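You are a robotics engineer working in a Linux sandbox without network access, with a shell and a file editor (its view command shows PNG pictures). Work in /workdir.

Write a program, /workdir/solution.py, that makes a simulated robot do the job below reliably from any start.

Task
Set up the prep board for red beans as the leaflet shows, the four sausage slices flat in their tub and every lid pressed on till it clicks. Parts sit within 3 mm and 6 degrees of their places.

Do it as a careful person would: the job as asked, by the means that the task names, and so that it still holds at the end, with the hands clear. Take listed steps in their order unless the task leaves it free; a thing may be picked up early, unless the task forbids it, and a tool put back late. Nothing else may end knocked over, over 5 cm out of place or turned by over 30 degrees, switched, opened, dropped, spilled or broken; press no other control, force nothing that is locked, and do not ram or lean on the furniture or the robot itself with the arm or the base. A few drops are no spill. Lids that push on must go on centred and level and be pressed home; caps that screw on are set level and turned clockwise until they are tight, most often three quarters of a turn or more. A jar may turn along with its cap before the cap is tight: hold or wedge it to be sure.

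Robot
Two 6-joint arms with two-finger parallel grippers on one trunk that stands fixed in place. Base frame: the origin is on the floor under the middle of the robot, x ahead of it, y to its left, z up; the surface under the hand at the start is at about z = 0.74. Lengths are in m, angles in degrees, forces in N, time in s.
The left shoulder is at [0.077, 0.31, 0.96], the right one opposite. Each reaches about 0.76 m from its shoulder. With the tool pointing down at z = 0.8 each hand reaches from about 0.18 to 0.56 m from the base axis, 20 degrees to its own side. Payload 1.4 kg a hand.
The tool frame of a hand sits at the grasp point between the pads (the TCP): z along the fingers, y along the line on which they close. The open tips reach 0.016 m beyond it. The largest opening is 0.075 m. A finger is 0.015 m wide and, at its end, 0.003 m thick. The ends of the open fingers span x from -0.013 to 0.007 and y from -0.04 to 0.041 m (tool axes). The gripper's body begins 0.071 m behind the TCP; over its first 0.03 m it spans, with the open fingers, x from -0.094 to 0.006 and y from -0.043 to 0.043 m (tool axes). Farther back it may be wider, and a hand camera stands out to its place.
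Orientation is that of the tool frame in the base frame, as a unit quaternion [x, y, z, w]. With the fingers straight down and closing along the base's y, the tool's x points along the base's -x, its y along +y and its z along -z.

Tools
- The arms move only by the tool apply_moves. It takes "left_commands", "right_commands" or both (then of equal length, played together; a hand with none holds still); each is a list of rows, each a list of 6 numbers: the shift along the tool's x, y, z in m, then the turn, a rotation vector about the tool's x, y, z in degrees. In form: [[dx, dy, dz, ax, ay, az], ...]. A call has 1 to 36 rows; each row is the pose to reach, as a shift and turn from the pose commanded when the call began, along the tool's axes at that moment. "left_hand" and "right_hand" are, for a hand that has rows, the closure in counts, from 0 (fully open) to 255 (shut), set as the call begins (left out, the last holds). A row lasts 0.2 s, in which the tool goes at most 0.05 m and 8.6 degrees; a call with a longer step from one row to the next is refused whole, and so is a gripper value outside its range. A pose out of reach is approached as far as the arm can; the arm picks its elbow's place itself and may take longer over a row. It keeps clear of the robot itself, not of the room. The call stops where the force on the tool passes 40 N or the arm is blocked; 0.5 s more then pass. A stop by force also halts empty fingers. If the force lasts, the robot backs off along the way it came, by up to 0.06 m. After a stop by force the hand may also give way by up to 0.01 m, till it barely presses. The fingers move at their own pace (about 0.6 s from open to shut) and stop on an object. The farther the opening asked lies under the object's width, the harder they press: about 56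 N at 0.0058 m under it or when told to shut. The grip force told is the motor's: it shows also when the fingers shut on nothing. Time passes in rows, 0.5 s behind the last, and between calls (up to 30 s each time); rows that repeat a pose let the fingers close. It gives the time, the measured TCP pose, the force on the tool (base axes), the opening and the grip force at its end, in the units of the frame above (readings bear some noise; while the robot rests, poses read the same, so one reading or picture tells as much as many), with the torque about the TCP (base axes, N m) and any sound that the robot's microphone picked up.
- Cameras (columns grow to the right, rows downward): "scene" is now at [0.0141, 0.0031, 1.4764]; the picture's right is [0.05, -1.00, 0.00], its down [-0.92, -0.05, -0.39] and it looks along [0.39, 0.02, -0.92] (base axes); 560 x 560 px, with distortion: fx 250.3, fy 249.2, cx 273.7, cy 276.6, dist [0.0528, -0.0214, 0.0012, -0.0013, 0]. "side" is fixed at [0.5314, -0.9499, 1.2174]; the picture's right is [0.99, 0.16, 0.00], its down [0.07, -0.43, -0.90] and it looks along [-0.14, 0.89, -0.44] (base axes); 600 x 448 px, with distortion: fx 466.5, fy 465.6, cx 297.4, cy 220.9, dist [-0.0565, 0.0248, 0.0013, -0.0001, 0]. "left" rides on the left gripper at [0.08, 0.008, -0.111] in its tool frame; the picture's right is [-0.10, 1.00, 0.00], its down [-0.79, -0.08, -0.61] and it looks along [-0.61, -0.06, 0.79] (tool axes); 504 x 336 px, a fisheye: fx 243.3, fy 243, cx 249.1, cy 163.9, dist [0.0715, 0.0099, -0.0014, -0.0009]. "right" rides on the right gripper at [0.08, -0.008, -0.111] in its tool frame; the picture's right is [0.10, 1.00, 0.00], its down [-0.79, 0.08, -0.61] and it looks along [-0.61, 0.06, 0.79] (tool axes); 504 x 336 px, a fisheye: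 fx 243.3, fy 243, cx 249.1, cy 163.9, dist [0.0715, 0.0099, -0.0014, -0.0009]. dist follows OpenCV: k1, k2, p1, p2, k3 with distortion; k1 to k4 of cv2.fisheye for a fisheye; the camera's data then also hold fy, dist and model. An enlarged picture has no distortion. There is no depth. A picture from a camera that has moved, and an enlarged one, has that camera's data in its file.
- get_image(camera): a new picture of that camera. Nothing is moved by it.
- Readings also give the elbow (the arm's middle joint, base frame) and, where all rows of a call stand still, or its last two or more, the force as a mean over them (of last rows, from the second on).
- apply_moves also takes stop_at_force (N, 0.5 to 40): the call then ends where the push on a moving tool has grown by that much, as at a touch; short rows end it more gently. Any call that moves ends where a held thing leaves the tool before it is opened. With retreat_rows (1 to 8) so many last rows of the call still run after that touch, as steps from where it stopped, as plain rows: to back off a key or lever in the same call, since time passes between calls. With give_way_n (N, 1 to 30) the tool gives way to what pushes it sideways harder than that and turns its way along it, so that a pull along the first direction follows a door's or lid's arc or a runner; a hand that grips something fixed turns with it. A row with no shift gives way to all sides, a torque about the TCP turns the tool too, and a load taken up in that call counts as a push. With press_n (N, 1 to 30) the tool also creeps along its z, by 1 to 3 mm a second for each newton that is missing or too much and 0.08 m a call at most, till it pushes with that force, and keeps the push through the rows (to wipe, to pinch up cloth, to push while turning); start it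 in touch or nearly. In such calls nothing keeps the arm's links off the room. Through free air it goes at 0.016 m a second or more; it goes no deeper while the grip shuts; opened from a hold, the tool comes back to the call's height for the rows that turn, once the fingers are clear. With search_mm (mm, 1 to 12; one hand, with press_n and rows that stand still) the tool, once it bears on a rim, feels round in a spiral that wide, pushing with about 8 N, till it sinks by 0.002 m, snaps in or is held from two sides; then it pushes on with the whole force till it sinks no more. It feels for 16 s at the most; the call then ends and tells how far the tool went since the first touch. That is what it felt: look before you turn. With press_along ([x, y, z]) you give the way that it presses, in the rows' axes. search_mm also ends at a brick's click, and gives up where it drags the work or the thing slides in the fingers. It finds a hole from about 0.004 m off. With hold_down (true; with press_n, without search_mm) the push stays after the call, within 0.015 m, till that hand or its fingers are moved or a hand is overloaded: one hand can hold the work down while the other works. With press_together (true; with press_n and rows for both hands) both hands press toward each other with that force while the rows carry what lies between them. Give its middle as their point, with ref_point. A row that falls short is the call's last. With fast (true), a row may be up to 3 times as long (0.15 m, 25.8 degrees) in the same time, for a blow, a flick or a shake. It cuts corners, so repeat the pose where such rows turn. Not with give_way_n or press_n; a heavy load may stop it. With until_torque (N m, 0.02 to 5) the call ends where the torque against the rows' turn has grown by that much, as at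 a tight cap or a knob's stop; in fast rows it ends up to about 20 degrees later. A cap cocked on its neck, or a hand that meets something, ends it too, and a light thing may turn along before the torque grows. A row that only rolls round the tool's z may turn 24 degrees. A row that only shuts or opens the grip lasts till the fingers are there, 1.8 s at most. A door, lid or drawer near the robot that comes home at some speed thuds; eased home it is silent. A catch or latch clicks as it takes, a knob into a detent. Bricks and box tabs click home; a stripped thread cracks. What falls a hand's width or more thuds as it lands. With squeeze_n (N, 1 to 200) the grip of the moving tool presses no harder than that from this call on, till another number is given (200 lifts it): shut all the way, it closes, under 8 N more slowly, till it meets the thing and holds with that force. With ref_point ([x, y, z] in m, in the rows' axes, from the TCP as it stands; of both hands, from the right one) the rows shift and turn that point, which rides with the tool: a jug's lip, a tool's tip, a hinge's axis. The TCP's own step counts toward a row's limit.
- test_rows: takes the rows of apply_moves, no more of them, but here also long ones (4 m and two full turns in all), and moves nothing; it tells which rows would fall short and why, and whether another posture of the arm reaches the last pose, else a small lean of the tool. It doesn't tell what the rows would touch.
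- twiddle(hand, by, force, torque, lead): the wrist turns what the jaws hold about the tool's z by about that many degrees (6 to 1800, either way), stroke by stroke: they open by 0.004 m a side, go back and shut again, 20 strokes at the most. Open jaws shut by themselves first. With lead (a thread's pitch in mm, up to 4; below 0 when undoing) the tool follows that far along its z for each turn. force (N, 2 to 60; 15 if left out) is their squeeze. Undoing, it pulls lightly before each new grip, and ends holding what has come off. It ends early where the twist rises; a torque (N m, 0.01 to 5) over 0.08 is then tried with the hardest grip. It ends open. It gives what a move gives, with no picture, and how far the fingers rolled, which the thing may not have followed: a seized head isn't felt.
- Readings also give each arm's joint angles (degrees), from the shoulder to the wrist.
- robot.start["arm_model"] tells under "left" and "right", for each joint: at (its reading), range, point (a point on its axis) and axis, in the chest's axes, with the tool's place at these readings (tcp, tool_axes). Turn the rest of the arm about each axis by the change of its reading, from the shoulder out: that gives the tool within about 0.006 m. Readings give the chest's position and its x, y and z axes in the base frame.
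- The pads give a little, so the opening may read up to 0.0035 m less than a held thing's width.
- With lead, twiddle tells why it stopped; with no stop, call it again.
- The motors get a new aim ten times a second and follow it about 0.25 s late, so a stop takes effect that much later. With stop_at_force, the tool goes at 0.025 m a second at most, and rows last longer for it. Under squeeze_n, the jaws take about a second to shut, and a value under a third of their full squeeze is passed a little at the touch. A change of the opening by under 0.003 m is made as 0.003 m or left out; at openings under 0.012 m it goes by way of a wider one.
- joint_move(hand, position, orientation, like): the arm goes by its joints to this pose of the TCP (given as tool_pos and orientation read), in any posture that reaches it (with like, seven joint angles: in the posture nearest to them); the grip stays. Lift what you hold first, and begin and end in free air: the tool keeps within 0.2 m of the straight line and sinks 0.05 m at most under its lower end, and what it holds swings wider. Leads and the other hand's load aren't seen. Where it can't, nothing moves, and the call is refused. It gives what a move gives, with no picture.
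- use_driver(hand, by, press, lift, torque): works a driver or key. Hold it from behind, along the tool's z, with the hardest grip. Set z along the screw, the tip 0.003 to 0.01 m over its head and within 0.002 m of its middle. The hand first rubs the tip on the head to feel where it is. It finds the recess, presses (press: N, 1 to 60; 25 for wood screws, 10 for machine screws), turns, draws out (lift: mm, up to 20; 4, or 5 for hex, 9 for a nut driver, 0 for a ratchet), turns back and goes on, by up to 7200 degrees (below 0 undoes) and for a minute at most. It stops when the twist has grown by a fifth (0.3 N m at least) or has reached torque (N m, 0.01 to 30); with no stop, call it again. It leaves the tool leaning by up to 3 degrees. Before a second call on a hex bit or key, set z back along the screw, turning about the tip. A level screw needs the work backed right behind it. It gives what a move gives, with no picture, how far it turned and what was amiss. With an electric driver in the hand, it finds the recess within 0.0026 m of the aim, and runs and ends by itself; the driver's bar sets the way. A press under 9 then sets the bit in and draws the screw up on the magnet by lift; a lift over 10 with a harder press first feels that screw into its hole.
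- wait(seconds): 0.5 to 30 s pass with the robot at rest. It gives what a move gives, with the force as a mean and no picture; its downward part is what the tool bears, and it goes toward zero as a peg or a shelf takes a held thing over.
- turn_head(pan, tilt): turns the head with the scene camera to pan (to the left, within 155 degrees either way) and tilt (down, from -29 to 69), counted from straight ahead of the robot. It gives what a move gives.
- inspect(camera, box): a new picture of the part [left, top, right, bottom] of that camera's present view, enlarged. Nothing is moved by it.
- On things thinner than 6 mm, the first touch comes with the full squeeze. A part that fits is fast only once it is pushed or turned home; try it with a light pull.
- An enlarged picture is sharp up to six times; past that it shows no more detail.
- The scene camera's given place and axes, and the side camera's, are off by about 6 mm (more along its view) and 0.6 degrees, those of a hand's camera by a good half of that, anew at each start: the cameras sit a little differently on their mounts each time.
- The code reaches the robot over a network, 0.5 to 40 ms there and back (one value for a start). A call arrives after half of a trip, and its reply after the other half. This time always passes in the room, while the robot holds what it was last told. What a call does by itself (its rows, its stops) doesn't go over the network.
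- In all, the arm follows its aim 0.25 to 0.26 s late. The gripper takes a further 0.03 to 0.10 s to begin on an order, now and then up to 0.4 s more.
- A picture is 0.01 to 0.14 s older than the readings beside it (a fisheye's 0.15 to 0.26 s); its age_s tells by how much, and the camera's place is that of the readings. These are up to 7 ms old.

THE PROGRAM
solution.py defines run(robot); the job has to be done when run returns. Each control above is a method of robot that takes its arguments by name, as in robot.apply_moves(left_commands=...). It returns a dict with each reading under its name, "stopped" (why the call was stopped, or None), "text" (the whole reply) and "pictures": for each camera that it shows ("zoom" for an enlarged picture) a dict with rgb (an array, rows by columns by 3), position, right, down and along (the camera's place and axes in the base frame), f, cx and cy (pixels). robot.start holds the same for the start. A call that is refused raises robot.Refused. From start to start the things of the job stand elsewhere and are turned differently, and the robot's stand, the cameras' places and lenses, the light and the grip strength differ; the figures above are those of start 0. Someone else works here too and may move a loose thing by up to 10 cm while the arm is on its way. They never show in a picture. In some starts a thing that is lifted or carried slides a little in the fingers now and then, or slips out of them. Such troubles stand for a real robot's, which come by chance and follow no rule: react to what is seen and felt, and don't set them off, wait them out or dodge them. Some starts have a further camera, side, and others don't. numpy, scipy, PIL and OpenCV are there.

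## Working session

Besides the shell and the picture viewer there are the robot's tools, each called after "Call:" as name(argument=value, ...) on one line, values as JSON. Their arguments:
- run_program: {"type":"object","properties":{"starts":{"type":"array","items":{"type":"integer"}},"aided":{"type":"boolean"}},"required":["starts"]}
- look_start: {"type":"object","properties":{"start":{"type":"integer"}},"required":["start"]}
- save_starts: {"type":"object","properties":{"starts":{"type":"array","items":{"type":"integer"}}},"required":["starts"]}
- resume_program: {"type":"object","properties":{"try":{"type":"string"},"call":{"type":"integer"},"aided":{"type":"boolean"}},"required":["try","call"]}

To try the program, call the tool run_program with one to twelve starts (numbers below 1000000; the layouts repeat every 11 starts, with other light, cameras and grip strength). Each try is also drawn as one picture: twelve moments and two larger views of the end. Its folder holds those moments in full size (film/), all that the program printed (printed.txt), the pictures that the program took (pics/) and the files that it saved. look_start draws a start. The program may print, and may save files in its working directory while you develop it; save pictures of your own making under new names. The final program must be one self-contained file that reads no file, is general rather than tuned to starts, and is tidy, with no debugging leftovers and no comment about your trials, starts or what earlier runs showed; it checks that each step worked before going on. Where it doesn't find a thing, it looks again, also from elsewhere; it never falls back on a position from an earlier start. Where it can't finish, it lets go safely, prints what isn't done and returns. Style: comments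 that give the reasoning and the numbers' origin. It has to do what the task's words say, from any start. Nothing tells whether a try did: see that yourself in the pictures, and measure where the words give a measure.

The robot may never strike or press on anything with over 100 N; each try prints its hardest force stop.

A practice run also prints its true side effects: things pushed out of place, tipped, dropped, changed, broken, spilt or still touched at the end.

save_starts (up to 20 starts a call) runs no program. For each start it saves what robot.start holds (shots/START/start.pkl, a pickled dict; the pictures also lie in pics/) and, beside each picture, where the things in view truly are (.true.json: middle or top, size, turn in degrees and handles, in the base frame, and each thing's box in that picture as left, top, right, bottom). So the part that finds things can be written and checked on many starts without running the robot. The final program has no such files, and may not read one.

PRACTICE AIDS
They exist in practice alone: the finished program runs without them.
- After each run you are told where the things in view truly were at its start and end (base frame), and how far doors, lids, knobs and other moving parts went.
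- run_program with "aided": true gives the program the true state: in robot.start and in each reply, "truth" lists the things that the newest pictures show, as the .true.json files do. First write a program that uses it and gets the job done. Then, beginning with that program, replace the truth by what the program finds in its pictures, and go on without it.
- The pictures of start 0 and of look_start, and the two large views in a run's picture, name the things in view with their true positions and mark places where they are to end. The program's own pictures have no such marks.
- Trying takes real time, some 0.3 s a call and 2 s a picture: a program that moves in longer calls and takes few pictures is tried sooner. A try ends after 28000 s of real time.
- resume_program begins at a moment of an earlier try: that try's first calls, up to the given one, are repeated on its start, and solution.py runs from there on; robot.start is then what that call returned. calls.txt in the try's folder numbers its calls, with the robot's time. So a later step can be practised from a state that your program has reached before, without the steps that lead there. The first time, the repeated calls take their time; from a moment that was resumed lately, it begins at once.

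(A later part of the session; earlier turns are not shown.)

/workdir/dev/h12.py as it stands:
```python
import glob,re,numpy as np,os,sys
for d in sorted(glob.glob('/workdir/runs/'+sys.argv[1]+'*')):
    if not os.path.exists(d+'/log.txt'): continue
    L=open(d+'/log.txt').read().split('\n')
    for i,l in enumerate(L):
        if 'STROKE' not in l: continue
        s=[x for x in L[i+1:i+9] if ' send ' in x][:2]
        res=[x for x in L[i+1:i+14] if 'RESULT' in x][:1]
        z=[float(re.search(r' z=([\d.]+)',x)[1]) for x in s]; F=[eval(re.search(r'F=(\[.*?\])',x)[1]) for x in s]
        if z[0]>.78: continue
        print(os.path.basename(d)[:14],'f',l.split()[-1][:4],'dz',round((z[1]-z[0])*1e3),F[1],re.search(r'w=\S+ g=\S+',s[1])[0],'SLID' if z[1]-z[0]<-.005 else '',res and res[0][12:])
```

Call:
run_program(starts=[56,70,75,68,62,64,74,77,69,30004], aided=true)

```text
start 56: the program crashed; ended at 94 s after 42 calls; force stops 0; side effects: none; picture: runs/058_start56/film.png
truly, at the start (base frame, m): prep board middle [0.567, 0.129, 0.751], turned -90.0 degrees; celery tub middle [0.424, 0.383, 0.77], turned 139.0 degrees; pepper tub middle [0.387, 0.503, 0.77], turned 14.0 degrees; onion tub middle [0.686, 0.367, 0.77], turned -16.0 degrees; sausage tub middle [0.373, 0.243, 0.77], turned 48.0 degrees; cajun seasoning jar middle [0.47, 0.537, 0.768], turned 66.0 degrees; black pepper jar middle [0.503, 0.392, 0.768], turned 152.0 degrees; bouillon jar middle [0.5, 0.46, 0.768], turned -15.0 degrees; thyme jar middle [0.688, 0.041, 0.768], turned -123.0 degrees; thick sausage slice middle [0.337, 0.139, 0.746], turned 9.0 degrees; thick sausage slice middle [0.694, 0.161, 0.746], turned 26.0 degrees; thick sausage slice middle [0.356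, -0.111, 0.746], turned 59.0 degrees; thick sausage slice middle [0.429, -0.405, 0.746], turned 142.0 degrees; tub lid middle [0.675, -0.1, 0.747], turned 106.0 degrees; tub lid middle [0.684, -0.248, 0.747], turned -145.0 degrees; tub lid middle [0.791, -0.363, 0.747], turned 68.0 degrees
truly, at the end (base frame, m): prep board middle [0.567, 0.129, 0.751], turned -90.0 degrees; celery tub middle [0.424, 0.383, 0.77], turned 139.0 degrees; pepper tub middle [0.387, 0.503, 0.77], turned 14.0 degrees; onion tub middle [0.686, 0.367, 0.77], turned -16.0 degrees; sausage tub middle [0.373, 0.243, 0.77], turned 48.0 degrees; cajun seasoning jar middle [0.47, 0.537, 0.768], turned 66.0 degrees; black pepper jar middle [0.503, 0.392, 0.768], turned 152.0 degrees; bouillon jar middle [0.5, 0.46, 0.768], turned -15.0 degrees; thyme jar middle [0.688, 0.041, 0.768], turned -123.0 degrees; thick sausage slice middle [0.337, 0.139, 0.746], turned 9.0 degrees; thick sausage slice middle [0.694, 0.161, 0.746], turned 26.0 degrees; thick sausage slice middle [0.356, -0.111, 0.746], turned 59.0 degrees; thick sausage slice middle [0.429, -0.405, 0.746], turned 142.0 degrees; tub lid middle [0.675, -0.1, 0.747], turned 106.0 degrees; tub lid middle [0.684, -0.248, 0.747], turned -145.0 degrees; tub lid middle [0.7, -0.356, 0.747], turned 67.0 degrees
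drags over

start 70: the program crashed; ended at 88 s after 41 calls; force stops 0; side effects: none; picture: runs/058_start70/film.png
truly, at the start (base frame, m): prep board middle [0.457, -0.002, 0.751], turned -6.0 degrees; celery tub middle [0.506, 0.371, 0.77], turned -66.0 degrees; pepper tub middle [0.375, 0.213, 0.77], turned 59.0 degrees; onion tub middle [0.615, 0.158, 0.77], turned -8.0 degrees; sausage tub middle [0.724, 0.371, 0.77], turned -94.0 degrees; cajun seasoning jar middle [0.527, 0.173, 0.768], turned -42.0 degrees; black pepper jar middle [0.512, 0.477, 0.768], turned 97.0 degrees; bouillon jar middle [0.292, 0.267, 0.768], turned -121.0 degrees; thyme jar middle [0.642, 0.364, 0.768], turned -57.0 degrees; thick sausage slice middle [0.464, -0.4, 0.746], turned 6.0 degrees; thick sausage slice middle [0.647, -0.153, 0.746], turned -140.0 degrees; thick sausage slice middle [0.384, -0.144, 0.746], turned 126.0 degrees; thick sausage slice middle [0.536, -0.244, 0.75], turned 87.0 degrees; tub lid middle [0.282, -0.265, 0.747], turned -134.0 degrees; tub lid middle [0.676, -0.396, 0.747], turned -102.0 degrees; tub lid middle [0.734, -0.506, 0.747], turned 86.0 degrees
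truly, at the end (base frame, m): prep board middle [0.457, -0.002, 0.751], turned -6.0 degrees; celery tub middle [0.506, 0.371, 0.77], turned -66.0 degrees; pepper tub middle [0.375, 0.213, 0.77], turned 59.0 degrees; onion tub middle [0.615, 0.158, 0.77], turned -8.0 degrees; sausage tub middle [0.724, 0.371, 0.77], turned -94.0 degrees; cajun seasoning jar middle [0.527, 0.173, 0.768], turned -42.0 degrees; black pepper jar middle [0.512, 0.477, 0.768], turned 97.0 degrees; bouillon jar middle [0.292, 0.267, 0.768], turned -121.0 degrees; thyme jar middle [0.642, 0.364, 0.768], turned -57.0 degrees; thick sausage slice middle [0.464, -0.4, 0.746], turned 6.0 degrees; thick sausage slice middle [0.647, -0.153, 0.746], turned -140.0 degrees; thick sausage slice middle [0.384, -0.144, 0.746], turned 126.0 degrees; thick sausage slice middle [0.536, -0.244, 0.75], turned 87.0 degrees; tub lid middle [0.282, -0.265, 0.747], turned -134.0 degrees; tub lid middle [0.676, -0.396, 0.747], turned -102.0 degrees; tub lid middle [0.687, -0.482, 0.747], turned 88.0 degrees
drags over

start 75: the program crashed; ended at 129 s after 55 calls; force stops 0; side effects: none; picture: runs/058_start75/film.png
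truly, at the start (base frame, m): prep board middle [0.514, -0.135, 0.751], turned -94.0 degrees; celery tub middle [0.582, 0.08, 0.77], turned 179.0 degrees; pepper tub middle [0.521, 0.341, 0.77], turned -35.0 degrees; onion tub middle [0.353, 0.129, 0.77], turned -142.0 degrees; sausage tub middle [0.469, 0.117, 0.77], turned 102.0 degrees; cajun seasoning jar middle [0.32, 0.236, 0.768], turned 97.0 degrees; black pepper jar middle [0.558, 0.16, 0.768], turned -146.0 degrees; bouillon jar middle [0.667, 0.222, 0.768], turned -5.0 degrees; thyme jar middle [0.508, 0.254, 0.768], turned -37.0 degrees; thick sausage slice middle [0.747, -0.425, 0.746], turned -60.0 degrees; thick sausage slice middle [0.332, -0.344, 0.746], turned 25.0 degrees; thick sausage slice middle [0.435, -0.531, 0.746], turned 90.0 degrees; thick sausage slice middle [0.358, -0.003, 0.746], turned -89.0 degrees; tub lid middle [0.611, -0.369, 0.747], turned -88.0 degrees; tub lid middle [0.497, -0.652, 0.747], turned 45.0 degrees; tub lid middle [0.608, -0.65, 0.747], turned 83.0 degrees
truly, at the end (base frame, m): prep board middle [0.514, -0.135, 0.751], turned -94.0 degrees; celery tub middle [0.582, 0.08, 0.77], turned 179.0 degrees; pepper tub middle [0.521, 0.341, 0.77], turned -35.0 degrees; onion tub middle [0.353, 0.129, 0.77], turned -142.0 degrees; sausage tub middle [0.469, 0.117, 0.77], turned 102.0 degrees; cajun seasoning jar middle [0.32, 0.236, 0.768], turned 97.0 degrees; black pepper jar middle [0.558, 0.16, 0.768], turned -146.0 degrees; bouillon jar middle [0.667, 0.222, 0.768], turned -5.0 degrees; thyme jar middle [0.508, 0.254, 0.768], turned -37.0 degrees; thick sausage slice middle [0.692, -0.415, 0.746], turned -59.0 degrees; thick sausage slice middle [0.332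, -0.344, 0.746], turned 25.0 degrees; thick sausage slice middle [0.435, -0.531, 0.746], turned 90.0 degrees; thick sausage slice middle [0.358, -0.003, 0.746], turned -89.0 degrees; tub lid middle [0.611, -0.369, 0.747], turned -88.0 degrees; tub lid middle [0.497, -0.652, 0.747], turned 45.0 degrees; tub lid middle [0.608, -0.65, 0.747], turned 83.0 degrees
drags over

start 68: the program crashed; ended at 87 s after 41 calls; force stops 0; side effects: none; picture: runs/058_start68/film.png
truly, at the start (base frame, m): prep board middle [0.431, -0.012, 0.751], turned -176.0 degrees; celery tub middle [0.343, 0.364, 0.77], turned 56.0 degrees; pepper tub middle [0.366, 0.14, 0.77], turned -16.0 degrees; onion tub middle [0.707, 0.389, 0.77], turned -75.0 degrees; sausage tub middle [0.49, 0.407, 0.77], turned -149.0 degrees; cajun seasoning jar middle [0.476, 0.198, 0.768], turned -157.0 degrees; black pepper jar middle [0.76, 0.238, 0.768], turned -154.0 degrees; bouillon jar middle [0.668, 0.069, 0.768], turned -45.0 degrees; thyme jar middle [0.639, 0.278, 0.768], turned -116.0 degrees; thick sausage slice middle [0.516, -0.517, 0.746], turned 40.0 degrees; thick sausage slice middle [0.664, -0.119, 0.746], turned 72.0 degrees; thick sausage slice middle [0.617, -0.29, 0.746], turned 154.0 degrees; thick sausage slice middle [0.304, -0.309, 0.746], turned 83.0 degrees; tub lid middle [0.563, -0.445, 0.747], turned 89.0 degrees; tub lid middle [0.735, -0.446, 0.747], turned -49.0 degrees; tub lid middle [0.393, -0.471, 0.747], turned 68.0 degrees
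truly, at the end (base frame, m): prep board middle [0.431, -0.012, 0.751], turned -176.0 degrees; celery tub middle [0.343, 0.364, 0.77], turned 56.0 degrees; pepper tub middle [0.366, 0.14, 0.77], turned -16.0 degrees; onion tub middle [0.707, 0.389, 0.77], turned -75.0 degrees; sausage tub middle [0.49, 0.407, 0.77], turned -149.0 degrees; cajun seasoning jar middle [0.476, 0.198, 0.768], turned -157.0 degrees; black pepper jar middle [0.76, 0.238, 0.768], turned -154.0 degrees; bouillon jar middle [0.668, 0.069, 0.768], turned -45.0 degrees; thyme jar middle [0.639, 0.278, 0.768], turned -116.0 degrees; thick sausage slice middle [0.516, -0.517, 0.746], turned 40.0 degrees; thick sausage slice middle [0.664, -0.119, 0.746], turned 72.0 degrees; thick sausage slice middle [0.617, -0.29, 0.746], turned 154.0 degrees; thick sausage slice middle [0.304, -0.309, 0.746], turned 83.0 degrees; tub lid middle [0.563, -0.445, 0.747], turned 89.0 degrees; tub lid middle [0.7, -0.44, 0.747], turned -47.0 degrees; tub lid middle [0.393, -0.471, 0.747], turned 68.0 degrees
drags over

start 62: the program crashed; ended at 88 s after 42 calls; force stops 0; side effects: none; picture: runs/058_start62/film.png
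truly, at the start (base frame, m): prep board middle [0.438, 0.044, 0.751], turned -172.0 degrees; celery tub middle [0.696, 0.233, 0.77], turned -139.0 degrees; pepper tub middle [0.4, 0.33, 0.77], turned 59.0 degrees; onion tub middle [0.563, -0.146, 0.77], turned 4.0 degrees; sausage tub middle [0.634, 0.423, 0.77], turned -8.0 degrees; cajun seasoning jar middle [0.382, 0.194, 0.768], turned 164.0 degrees; black pepper jar middle [0.615, 0.208, 0.768], turned 22.0 degrees; bouillon jar middle [0.565, 0.351, 0.768], turned 18.0 degrees; thyme jar middle [0.531, 0.21, 0.768], turned -24.0 degrees; thick sausage slice middle [0.523, -0.488, 0.746], turned 78.0 degrees; thick sausage slice middle [0.29, -0.276, 0.746], turned -121.0 degrees; thick sausage slice middle [0.442, -0.305, 0.75], turned -135.0 degrees; thick sausage slice middle [0.431, -0.125, 0.746], turned 170.0 degrees; tub lid middle [0.644, -0.267, 0.747], turned -14.0 degrees; tub lid middle [0.751, -0.373, 0.747], turned -35.0 degrees; tub lid middle [0.387, -0.481, 0.747], turned 43.0 degrees
truly, at the end (base frame, m): prep board middle [0.438, 0.044, 0.751], turned -172.0 degrees; celery tub middle [0.696, 0.233, 0.77], turned -139.0 degrees; pepper tub middle [0.4, 0.33, 0.77], turned 59.0 degrees; onion tub middle [0.563, -0.146, 0.77], turned 4.0 degrees; sausage tub middle [0.634, 0.423, 0.77], turned -8.0 degrees; cajun seasoning jar middle [0.382, 0.194, 0.768], turned 164.0 degrees; black pepper jar middle [0.615, 0.208, 0.768], turned 22.0 degrees; bouillon jar middle [0.565, 0.351, 0.768], turned 18.0 degrees; thyme jar middle [0.531, 0.21, 0.768], turned -24.0 degrees; thick sausage slice middle [0.523, -0.488, 0.746], turned 78.0 degrees; thick sausage slice middle [0.29, -0.276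, 0.746], turned -121.0 degrees; thick sausage slice middle [0.442, -0.305, 0.75], turned -135.0 degrees; thick sausage slice middle [0.431, -0.125, 0.746], turned 170.0 degrees; tub lid middle [0.644, -0.267, 0.747], turned -14.0 degrees; tub lid middle [0.717, -0.371, 0.747], turned -34.0 degrees; tub lid middle [0.387, -0.481, 0.747], turned 43.0 degrees
drags over

start 64: the program crashed; ended at 125 s after 54 calls; force stops 0; side effects: none; picture: runs/058_start64/film.png
truly, at the start (base frame, m): prep board middle [0.514, -0.135, 0.751], turned -94.0 degrees; celery tub middle [0.582, 0.08, 0.77], turned 179.0 degrees; pepper tub middle [0.521, 0.341, 0.77], turned -35.0 degrees; onion tub middle [0.353, 0.129, 0.77], turned -142.0 degrees; sausage tub middle [0.469, 0.117, 0.77], turned 102.0 degrees; cajun seasoning jar middle [0.32, 0.236, 0.768], turned 97.0 degrees; black pepper jar middle [0.558, 0.16, 0.768], turned -146.0 degrees; bouillon jar middle [0.667, 0.222, 0.768], turned -5.0 degrees; thyme jar middle [0.508, 0.254, 0.768], turned -37.0 degrees; thick sausage slice middle [0.747, -0.425, 0.746], turned -60.0 degrees; thick sausage slice middle [0.332, -0.344, 0.746], turned 25.0 degrees; thick sausage slice middle [0.435, -0.531, 0.746], turned 90.0 degrees; thick sausage slice middle [0.358, -0.003, 0.746], turned -89.0 degrees; tub lid middle [0.611, -0.369, 0.747], turned -88.0 degrees; tub lid middle [0.497, -0.652, 0.747], turned 45.0 degrees; tub lid middle [0.608, -0.65, 0.747], turned 83.0 degrees
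truly, at the end (base frame, m): prep board middle [0.514, -0.135, 0.751], turned -94.0 degrees; celery tub middle [0.582, 0.08, 0.77], turned 179.0 degrees; pepper tub middle [0.521, 0.341, 0.77], turned -35.0 degrees; onion tub middle [0.353, 0.129, 0.77], turned -142.0 degrees; sausage tub middle [0.469, 0.117, 0.77], turned 102.0 degrees; cajun seasoning jar middle [0.32, 0.236, 0.768], turned 97.0 degrees; black pepper jar middle [0.558, 0.16, 0.768], turned -146.0 degrees; bouillon jar middle [0.667, 0.222, 0.768], turned -5.0 degrees; thyme jar middle [0.508, 0.254, 0.768], turned -37.0 degrees; thick sausage slice middle [0.7, -0.415, 0.746], turned -60.0 degrees; thick sausage slice middle [0.332, -0.344, 0.746], turned 25.0 degrees; thick sausage slice middle [0.435, -0.531, 0.746], turned 90.0 degrees; thick sausage slice middle [0.358, -0.003, 0.746], turned -89.0 degrees; tub lid middle [0.611, -0.369, 0.747], turned -88.0 degrees; tub lid middle [0.497, -0.652, 0.747], turned 45.0 degrees; tub lid middle [0.608, -0.65, 0.747], turned 83.0 degrees
drags over

start 74: the program crashed; ended at 121 s after 54 calls; force stops 0; side effects: none; picture: runs/058_start74/film.png
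truly, at the start (base frame, m): prep board middle [0.448, 0.09, 0.751], turned 175.0 degrees; celery tub middle [0.784, 0.444, 0.77], turned -166.0 degrees; pepper tub middle [0.677, 0.241, 0.77], turned 61.0 degrees; onion tub middle [0.392, 0.373, 0.77], turned 46.0 degrees; sausage tub middle [0.458, 0.511, 0.77], turned -140.0 degrees; cajun seasoning jar middle [0.643, 0.602, 0.768], turned 180.0 degrees; black pepper jar middle [0.468, 0.242, 0.768], turned 80.0 degrees; bouillon jar middle [0.396, 0.593, 0.768], turned -67.0 degrees; thyme jar middle [0.667, 0.096, 0.768], turned -63.0 degrees; thick sausage slice middle [0.562, -0.411, 0.746], turned 172.0 degrees; thick sausage slice middle [0.536, -0.166, 0.75], turned 131.0 degrees; thick sausage slice middle [0.667, 0.026, 0.746], turned 44.0 degrees; thick sausage slice middle [0.417, -0.253, 0.746], turned 114.0 degrees; tub lid middle [0.707, -0.073, 0.747], turned 36.0 degrees; tub lid middle [0.687, -0.379, 0.747], turned -133.0 degrees; tub lid middle [0.531, -0.308, 0.747], turned 60.0 degrees
truly, at the end (base frame, m): prep board middle [0.448, 0.09, 0.751], turned 175.0 degrees; celery tub middle [0.784, 0.444, 0.77], turned -166.0 degrees; pepper tub middle [0.677, 0.241, 0.77], turned 61.0 degrees; onion tub middle [0.392, 0.373, 0.77], turned 46.0 degrees; sausage tub middle [0.458, 0.511, 0.77], turned -140.0 degrees; cajun seasoning jar middle [0.643, 0.602, 0.768], turned 180.0 degrees; black pepper jar middle [0.468, 0.242, 0.768], turned 80.0 degrees; bouillon jar middle [0.396, 0.593, 0.768], turned -67.0 degrees; thyme jar middle [0.667, 0.096, 0.768], turned -63.0 degrees; thick sausage slice middle [0.562, -0.411, 0.746], turned 172.0 degrees; thick sausage slice middle [0.536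, -0.166, 0.75], turned 131.0 degrees; thick sausage slice middle [0.667, 0.026, 0.746], turned 44.0 degrees; thick sausage slice middle [0.417, -0.253, 0.746], turned 114.0 degrees; tub lid middle [0.673, -0.085, 0.747], turned 40.0 degrees; tub lid middle [0.687, -0.379, 0.747], turned -133.0 degrees; tub lid middle [0.531, -0.308, 0.747], turned 60.0 degrees
drags over

start 77: the program crashed; ended at 49 s after 27 calls; force stops 0; side effects: none; picture: runs/058_start77/film.png
truly, at the start (base frame, m): prep board middle [0.515, 0.129, 0.751], turned -91.0 degrees; celery tub middle [0.547, 0.467, 0.77], turned -88.0 degrees; pepper tub middle [0.704, 0.359, 0.77], turned -99.0 degrees; onion tub middle [0.661, 0.087, 0.77], turned 171.0 degrees; sausage tub middle [0.665, 0.484, 0.77], turned 124.0 degrees; cajun seasoning jar middle [0.539, 0.342, 0.768], turned 148.0 degrees; black pepper jar middle [0.362, 0.289, 0.768], turned -154.0 degrees; bouillon jar middle [0.407, 0.439, 0.768], turned 152.0 degrees; thyme jar middle [0.666, 0.206, 0.768], turned 4.0 degrees; thick sausage slice middle [0.356, -0.288, 0.746], turned 159.0 degrees; thick sausage slice middle [0.357, 0.043, 0.746], turned 145.0 degrees; thick sausage slice middle [0.657, -0.032, 0.746], turned -80.0 degrees; thick sausage slice middle [0.357, -0.211, 0.746], turned -132.0 degrees; tub lid middle [0.604, -0.127, 0.747], turned -92.0 degrees; tub lid middle [0.633, -0.434, 0.747], turned 105.0 degrees; tub lid middle [0.452, -0.359, 0.747], turned -108.0 degrees
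truly, at the end (base frame, m): prep board middle [0.515, 0.129, 0.751], turned -91.0 degrees; celery tub middle [0.547, 0.467, 0.77], turned -88.0 degrees; pepper tub middle [0.704, 0.359, 0.77], turned -99.0 degrees; onion tub middle [0.661, 0.087, 0.77], turned 171.0 degrees; sausage tub middle [0.665, 0.484, 0.77], turned 124.0 degrees; cajun seasoning jar middle [0.539, 0.342, 0.768], turned 148.0 degrees; black pepper jar middle [0.362, 0.289, 0.768], turned -154.0 degrees; bouillon jar middle [0.407, 0.439, 0.768], turned 152.0 degrees; thyme jar middle [0.666, 0.206, 0.768], turned 4.0 degrees; thick sausage slice middle [0.356, -0.288, 0.746], turned 159.0 degrees; thick sausage slice middle [0.357, 0.043, 0.746], turned 145.0 degrees; thick sausage slice middle [0.657, -0.032, 0.746], turned -80.0 degrees; thick sausage slice middle [0.357, -0.211, 0.746], turned -132.0 degrees; tub lid middle [0.604, -0.127, 0.747], turned -92.0 degrees; tub lid middle [0.633, -0.434, 0.747], turned 105.0 degrees; tub lid middle [0.452, -0.359, 0.747], turned -108.0 degrees
drags over

start 69: the program crashed; ended at 87 s after 41 calls; force stops 0; side effects: none; picture: runs/058_start69/film.png
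truly, at the start (base frame, m): prep board middle [0.449, -0.002, 0.751], turned 6.0 degrees; celery tub middle [0.694, 0.233, 0.77], turned 101.0 degrees; pepper tub middle [0.363, 0.323, 0.77], turned 133.0 degrees; onion tub middle [0.664, 0.383, 0.77], turned 155.0 degrees; sausage tub middle [0.462, 0.158, 0.77], turned -29.0 degrees; cajun seasoning jar middle [0.511, 0.308, 0.768], turned 41.0 degrees; black pepper jar middle [0.692, 0.145, 0.768], turned -93.0 degrees; bouillon jar middle [0.459, 0.495, 0.768], turned -171.0 degrees; thyme jar middle [0.364, 0.194, 0.768], turned 41.0 degrees; thick sausage slice middle [0.553, -0.261, 0.75], turned -85.0 degrees; thick sausage slice middle [0.585, -0.352, 0.746], turned -8.0 degrees; thick sausage slice middle [0.39, -0.283, 0.746], turned -80.0 degrees; thick sausage slice middle [0.673, -0.024, 0.746], turned -40.0 degrees; tub lid middle [0.674, -0.238, 0.747], turned 115.0 degrees; tub lid middle [0.751, -0.393, 0.747], turned 78.0 degrees; tub lid middle [0.444, -0.392, 0.747], turned 35.0 degrees
truly, at the end (base frame, m): prep board middle [0.449, -0.002, 0.751], turned 6.0 degrees; celery tub middle [0.694, 0.233, 0.77], turned 101.0 degrees; pepper tub middle [0.363, 0.323, 0.77], turned 133.0 degrees; onion tub middle [0.664, 0.383, 0.77], turned 155.0 degrees; sausage tub middle [0.462, 0.158, 0.77], turned -29.0 degrees; cajun seasoning jar middle [0.511, 0.308, 0.768], turned 41.0 degrees; black pepper jar middle [0.692, 0.145, 0.768], turned -93.0 degrees; bouillon jar middle [0.459, 0.495, 0.768], turned -171.0 degrees; thyme jar middle [0.364, 0.194, 0.768], turned 41.0 degrees; thick sausage slice middle [0.553, -0.261, 0.75], turned -85.0 degrees; thick sausage slice middle [0.585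, -0.352, 0.746], turned -8.0 degrees; thick sausage slice middle [0.39, -0.283, 0.746], turned -80.0 degrees; thick sausage slice middle [0.673, -0.024, 0.746], turned -40.0 degrees; tub lid middle [0.674, -0.238, 0.747], turned 115.0 degrees; tub lid middle [0.716, -0.388, 0.747], turned 77.0 degrees; tub lid middle [0.444, -0.392, 0.747], turned 35.0 degrees
drags over

start 30004: the program crashed; ended at 90 s after 44 calls; force stops 0; side effects: none; picture: runs/058_start30004/film.png
truly, at the start (base frame, m): prep board middle [0.438, 0.044, 0.751], turned -172.0 degrees; celery tub middle [0.696, 0.233, 0.77], turned -139.0 degrees; pepper tub middle [0.4, 0.33, 0.77], turned 59.0 degrees; onion tub middle [0.563, -0.146, 0.77], turned 4.0 degrees; sausage tub middle [0.634, 0.423, 0.77], turned -8.0 degrees; cajun seasoning jar middle [0.382, 0.194, 0.768], turned 164.0 degrees; black pepper jar middle [0.615, 0.208, 0.768], turned 22.0 degrees; bouillon jar middle [0.565, 0.351, 0.768], turned 18.0 degrees; thyme jar middle [0.531, 0.21, 0.768], turned -24.0 degrees; thick sausage slice middle [0.523, -0.488, 0.746], turned 78.0 degrees; thick sausage slice middle [0.29, -0.276, 0.746], turned -121.0 degrees; thick sausage slice middle [0.442, -0.305, 0.75], turned -135.0 degrees; thick sausage slice middle [0.431, -0.125, 0.746], turned 170.0 degrees; tub lid middle [0.644, -0.267, 0.747], turned -14.0 degrees; tub lid middle [0.751, -0.373, 0.747], turned -35.0 degrees; tub lid middle [0.387, -0.481, 0.747], turned 43.0 degrees
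truly, at the end (base frame, m): prep board middle [0.438, 0.044, 0.751], turned -172.0 degrees; celery tub middle [0.696, 0.233, 0.77], turned -139.0 degrees; pepper tub middle [0.4, 0.33, 0.77], turned 59.0 degrees; onion tub middle [0.563, -0.146, 0.77], turned 4.0 degrees; sausage tub middle [0.634, 0.423, 0.77], turned -8.0 degrees; cajun seasoning jar middle [0.382, 0.194, 0.768], turned 164.0 degrees; black pepper jar middle [0.615, 0.208, 0.768], turned 22.0 degrees; bouillon jar middle [0.565, 0.351, 0.768], turned 18.0 degrees; thyme jar middle [0.531, 0.21, 0.768], turned -24.0 degrees; thick sausage slice middle [0.523, -0.488, 0.746], turned 78.0 degrees; thick sausage slice middle [0.29, -0.276, 0.746], turned -121.0 degrees; thick sausage slice middle [0.442, -0.305, 0.75], turned -135.0 degrees; thick sausage slice middle [0.431, -0.125, 0.746], turned 170.0 degrees; tub lid middle [0.644, -0.267, 0.747], turned -14.0 degrees; tub lid middle [0.725, -0.373, 0.747], turned -32.0 degrees; tub lid middle [0.387, -0.481, 0.747], turned 43.0 degrees
drags over
```

```bash
cd /workdir; for d in runs/058*; do echo "== $d"; grep -h "DRAW_IN\|FAR\|PRINT\|LIMIT" $d/log.txt | cut -c1-170; done; python dev/h12.py 058
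```

```text
== runs/058_start30004
[27] DRAW_IN green lid [ 0.7449 -0.3652  0.74  ] right [-0.0398  0.0038  0.    ] hooked True tilt 55 r 0.688
[44] FAR green lid 0.662 graspable True
== runs/058_start56
[27] DRAW_IN white lid [ 0.7977 -0.3669  0.74  ] right [-0.0946  0.0086  0.    ] hooked False tilt 60 r 0.741
[42] FAR yellow lid 0.655 graspable True
[42] FAR green lid 0.634 graspable True
[42] FAR white lid 0.65 graspable True
[42] FAR sausage slice 0.663 graspable True
== runs/058_start62
[27] DRAW_IN green lid [ 0.7491 -0.3775  0.74  ] right [-0.0447  0.005   0.    ] hooked True tilt 55 r 0.693
[42] FAR green lid 0.659 graspable True
== runs/058_start64
[27] DRAW_IN red lid [ 0.7673 -0.5218  0.74  ] right [-0.0949  0.004   0.    ] hooked False tilt 60 r 0.741
[41] DRAW_IN sausage slice [ 0.7466 -0.4362  0.74  ] right [-0.049   0.0097  0.    ] hooked True tilt 55 r 0.7
[54] FAR white lid 0.651 graspable True
[54] FAR red lid 0.657 graspable True
[54] FAR sausage slice 0.651 graspable True
== runs/058_start68
[27] DRAW_IN green lid [ 0.7355 -0.4377  0.74  ] right [-0.0392  0.008   0.    ] hooked True tilt 55 r 0.689
[41] FAR green lid 0.654 graspable True
[41] FAR sausage slice 0.631 graspable True
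== runs/058_start69
[27] DRAW_IN green lid [ 0.7401 -0.3926  0.74  ] right [-0.0396  0.0054  0.    ] hooked True tilt 60 r 0.686
[41] FAR green lid 0.652 graspable True
[41] FAR sausage slice 0.665 graspable True
== runs/058_start70
[27] DRAW_IN white lid [ 0.7358 -0.505   0.74  ] right [-0.0509  0.0317  0.    ] hooked True tilt 60 r 0.706
[41] FAR white lid 0.654 graspable True
== runs/058_start74
[27] DRAW_IN yellow lid [ 0.7113 -0.0807  0.74  ] right [-0.0379 -0.0128  0.    ] hooked True tilt 55 r 0.687
[41] DRAW_IN red lid [ 0.751  -0.2698  0.74  ] right [-0.045 -0.002  0.   ] hooked True tilt 55 r 0.692
[54] FAR yellow lid 0.651 graspable True
[54] FAR green lid 0.638 graspable True
[54] FAR red lid 0.652 graspable True
[54] FAR sausage slice 0.673 graspable True
== runs/058_start75
[27] DRAW_IN red lid [ 0.776 -0.509  0.74 ] right [-0.1     0.0022  0.    ] hooked False tilt 60 r 0.746
[42] DRAW_IN sausage slice [ 0.7545 -0.4235  0.74  ] right [-0.0591  0.0105  0.    ] hooked True tilt 55 r 0.705
[55] FAR white lid 0.654 graspable True
[55] FAR red lid 0.657 graspable True
[55] FAR sausage slice 0.648 graspable True
== runs/058_start77
[27] FAR sausage slice 0.655 graspable True
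058_start30004 f 3.0 dz 0 [3.2, -0.4, 0.6] w=0.0038 g=0.0  []
058_start56 f 7.5 dz 1 [2.3, -0.0, 4.1] w=0.0039 g=0.0  []
058_start62 f 3.0 dz 1 [2.2, -0.7, 1.9] w=0.0055 g=0.1  []
058_start64 f 7.5 dz 0 [2.3, -0.4, 3.8] w=0.0036 g=0.1  []
058_start64 f 3.0 dz 0 [2.7, -0.0, 1.1] w=0.0044 g=0.1  []
058_start68 f 3.0 dz 1 [2.5, -0.4, 1.7] w=0.0036 g=0.1  []
058_start69 f 3.0 dz 1 [2.1, 0.1, 1.6] w=0.0035 g=0.0  []
058_start70 f 3.0 dz 2 [1.8, -1.2, 1.6] w=0.0038 g=0.1  []
058_start74 f 3.0 dz 1 [2.4, 0.6, 2.3] w=0.0036 g=0.0  []
058_start74 f 3.0 dz 0 [2.2, 0.0, 1.7] w=0.0039 g=0.1  []
058_start75 f 7.5 dz 0 [2.2, 0.0, 3.8] w=0.0052 g=0.0  []
058_start75 f 3.0 dz 1 [2.2, -0.2, 1.6] w=0.0035 g=0.1  []
```

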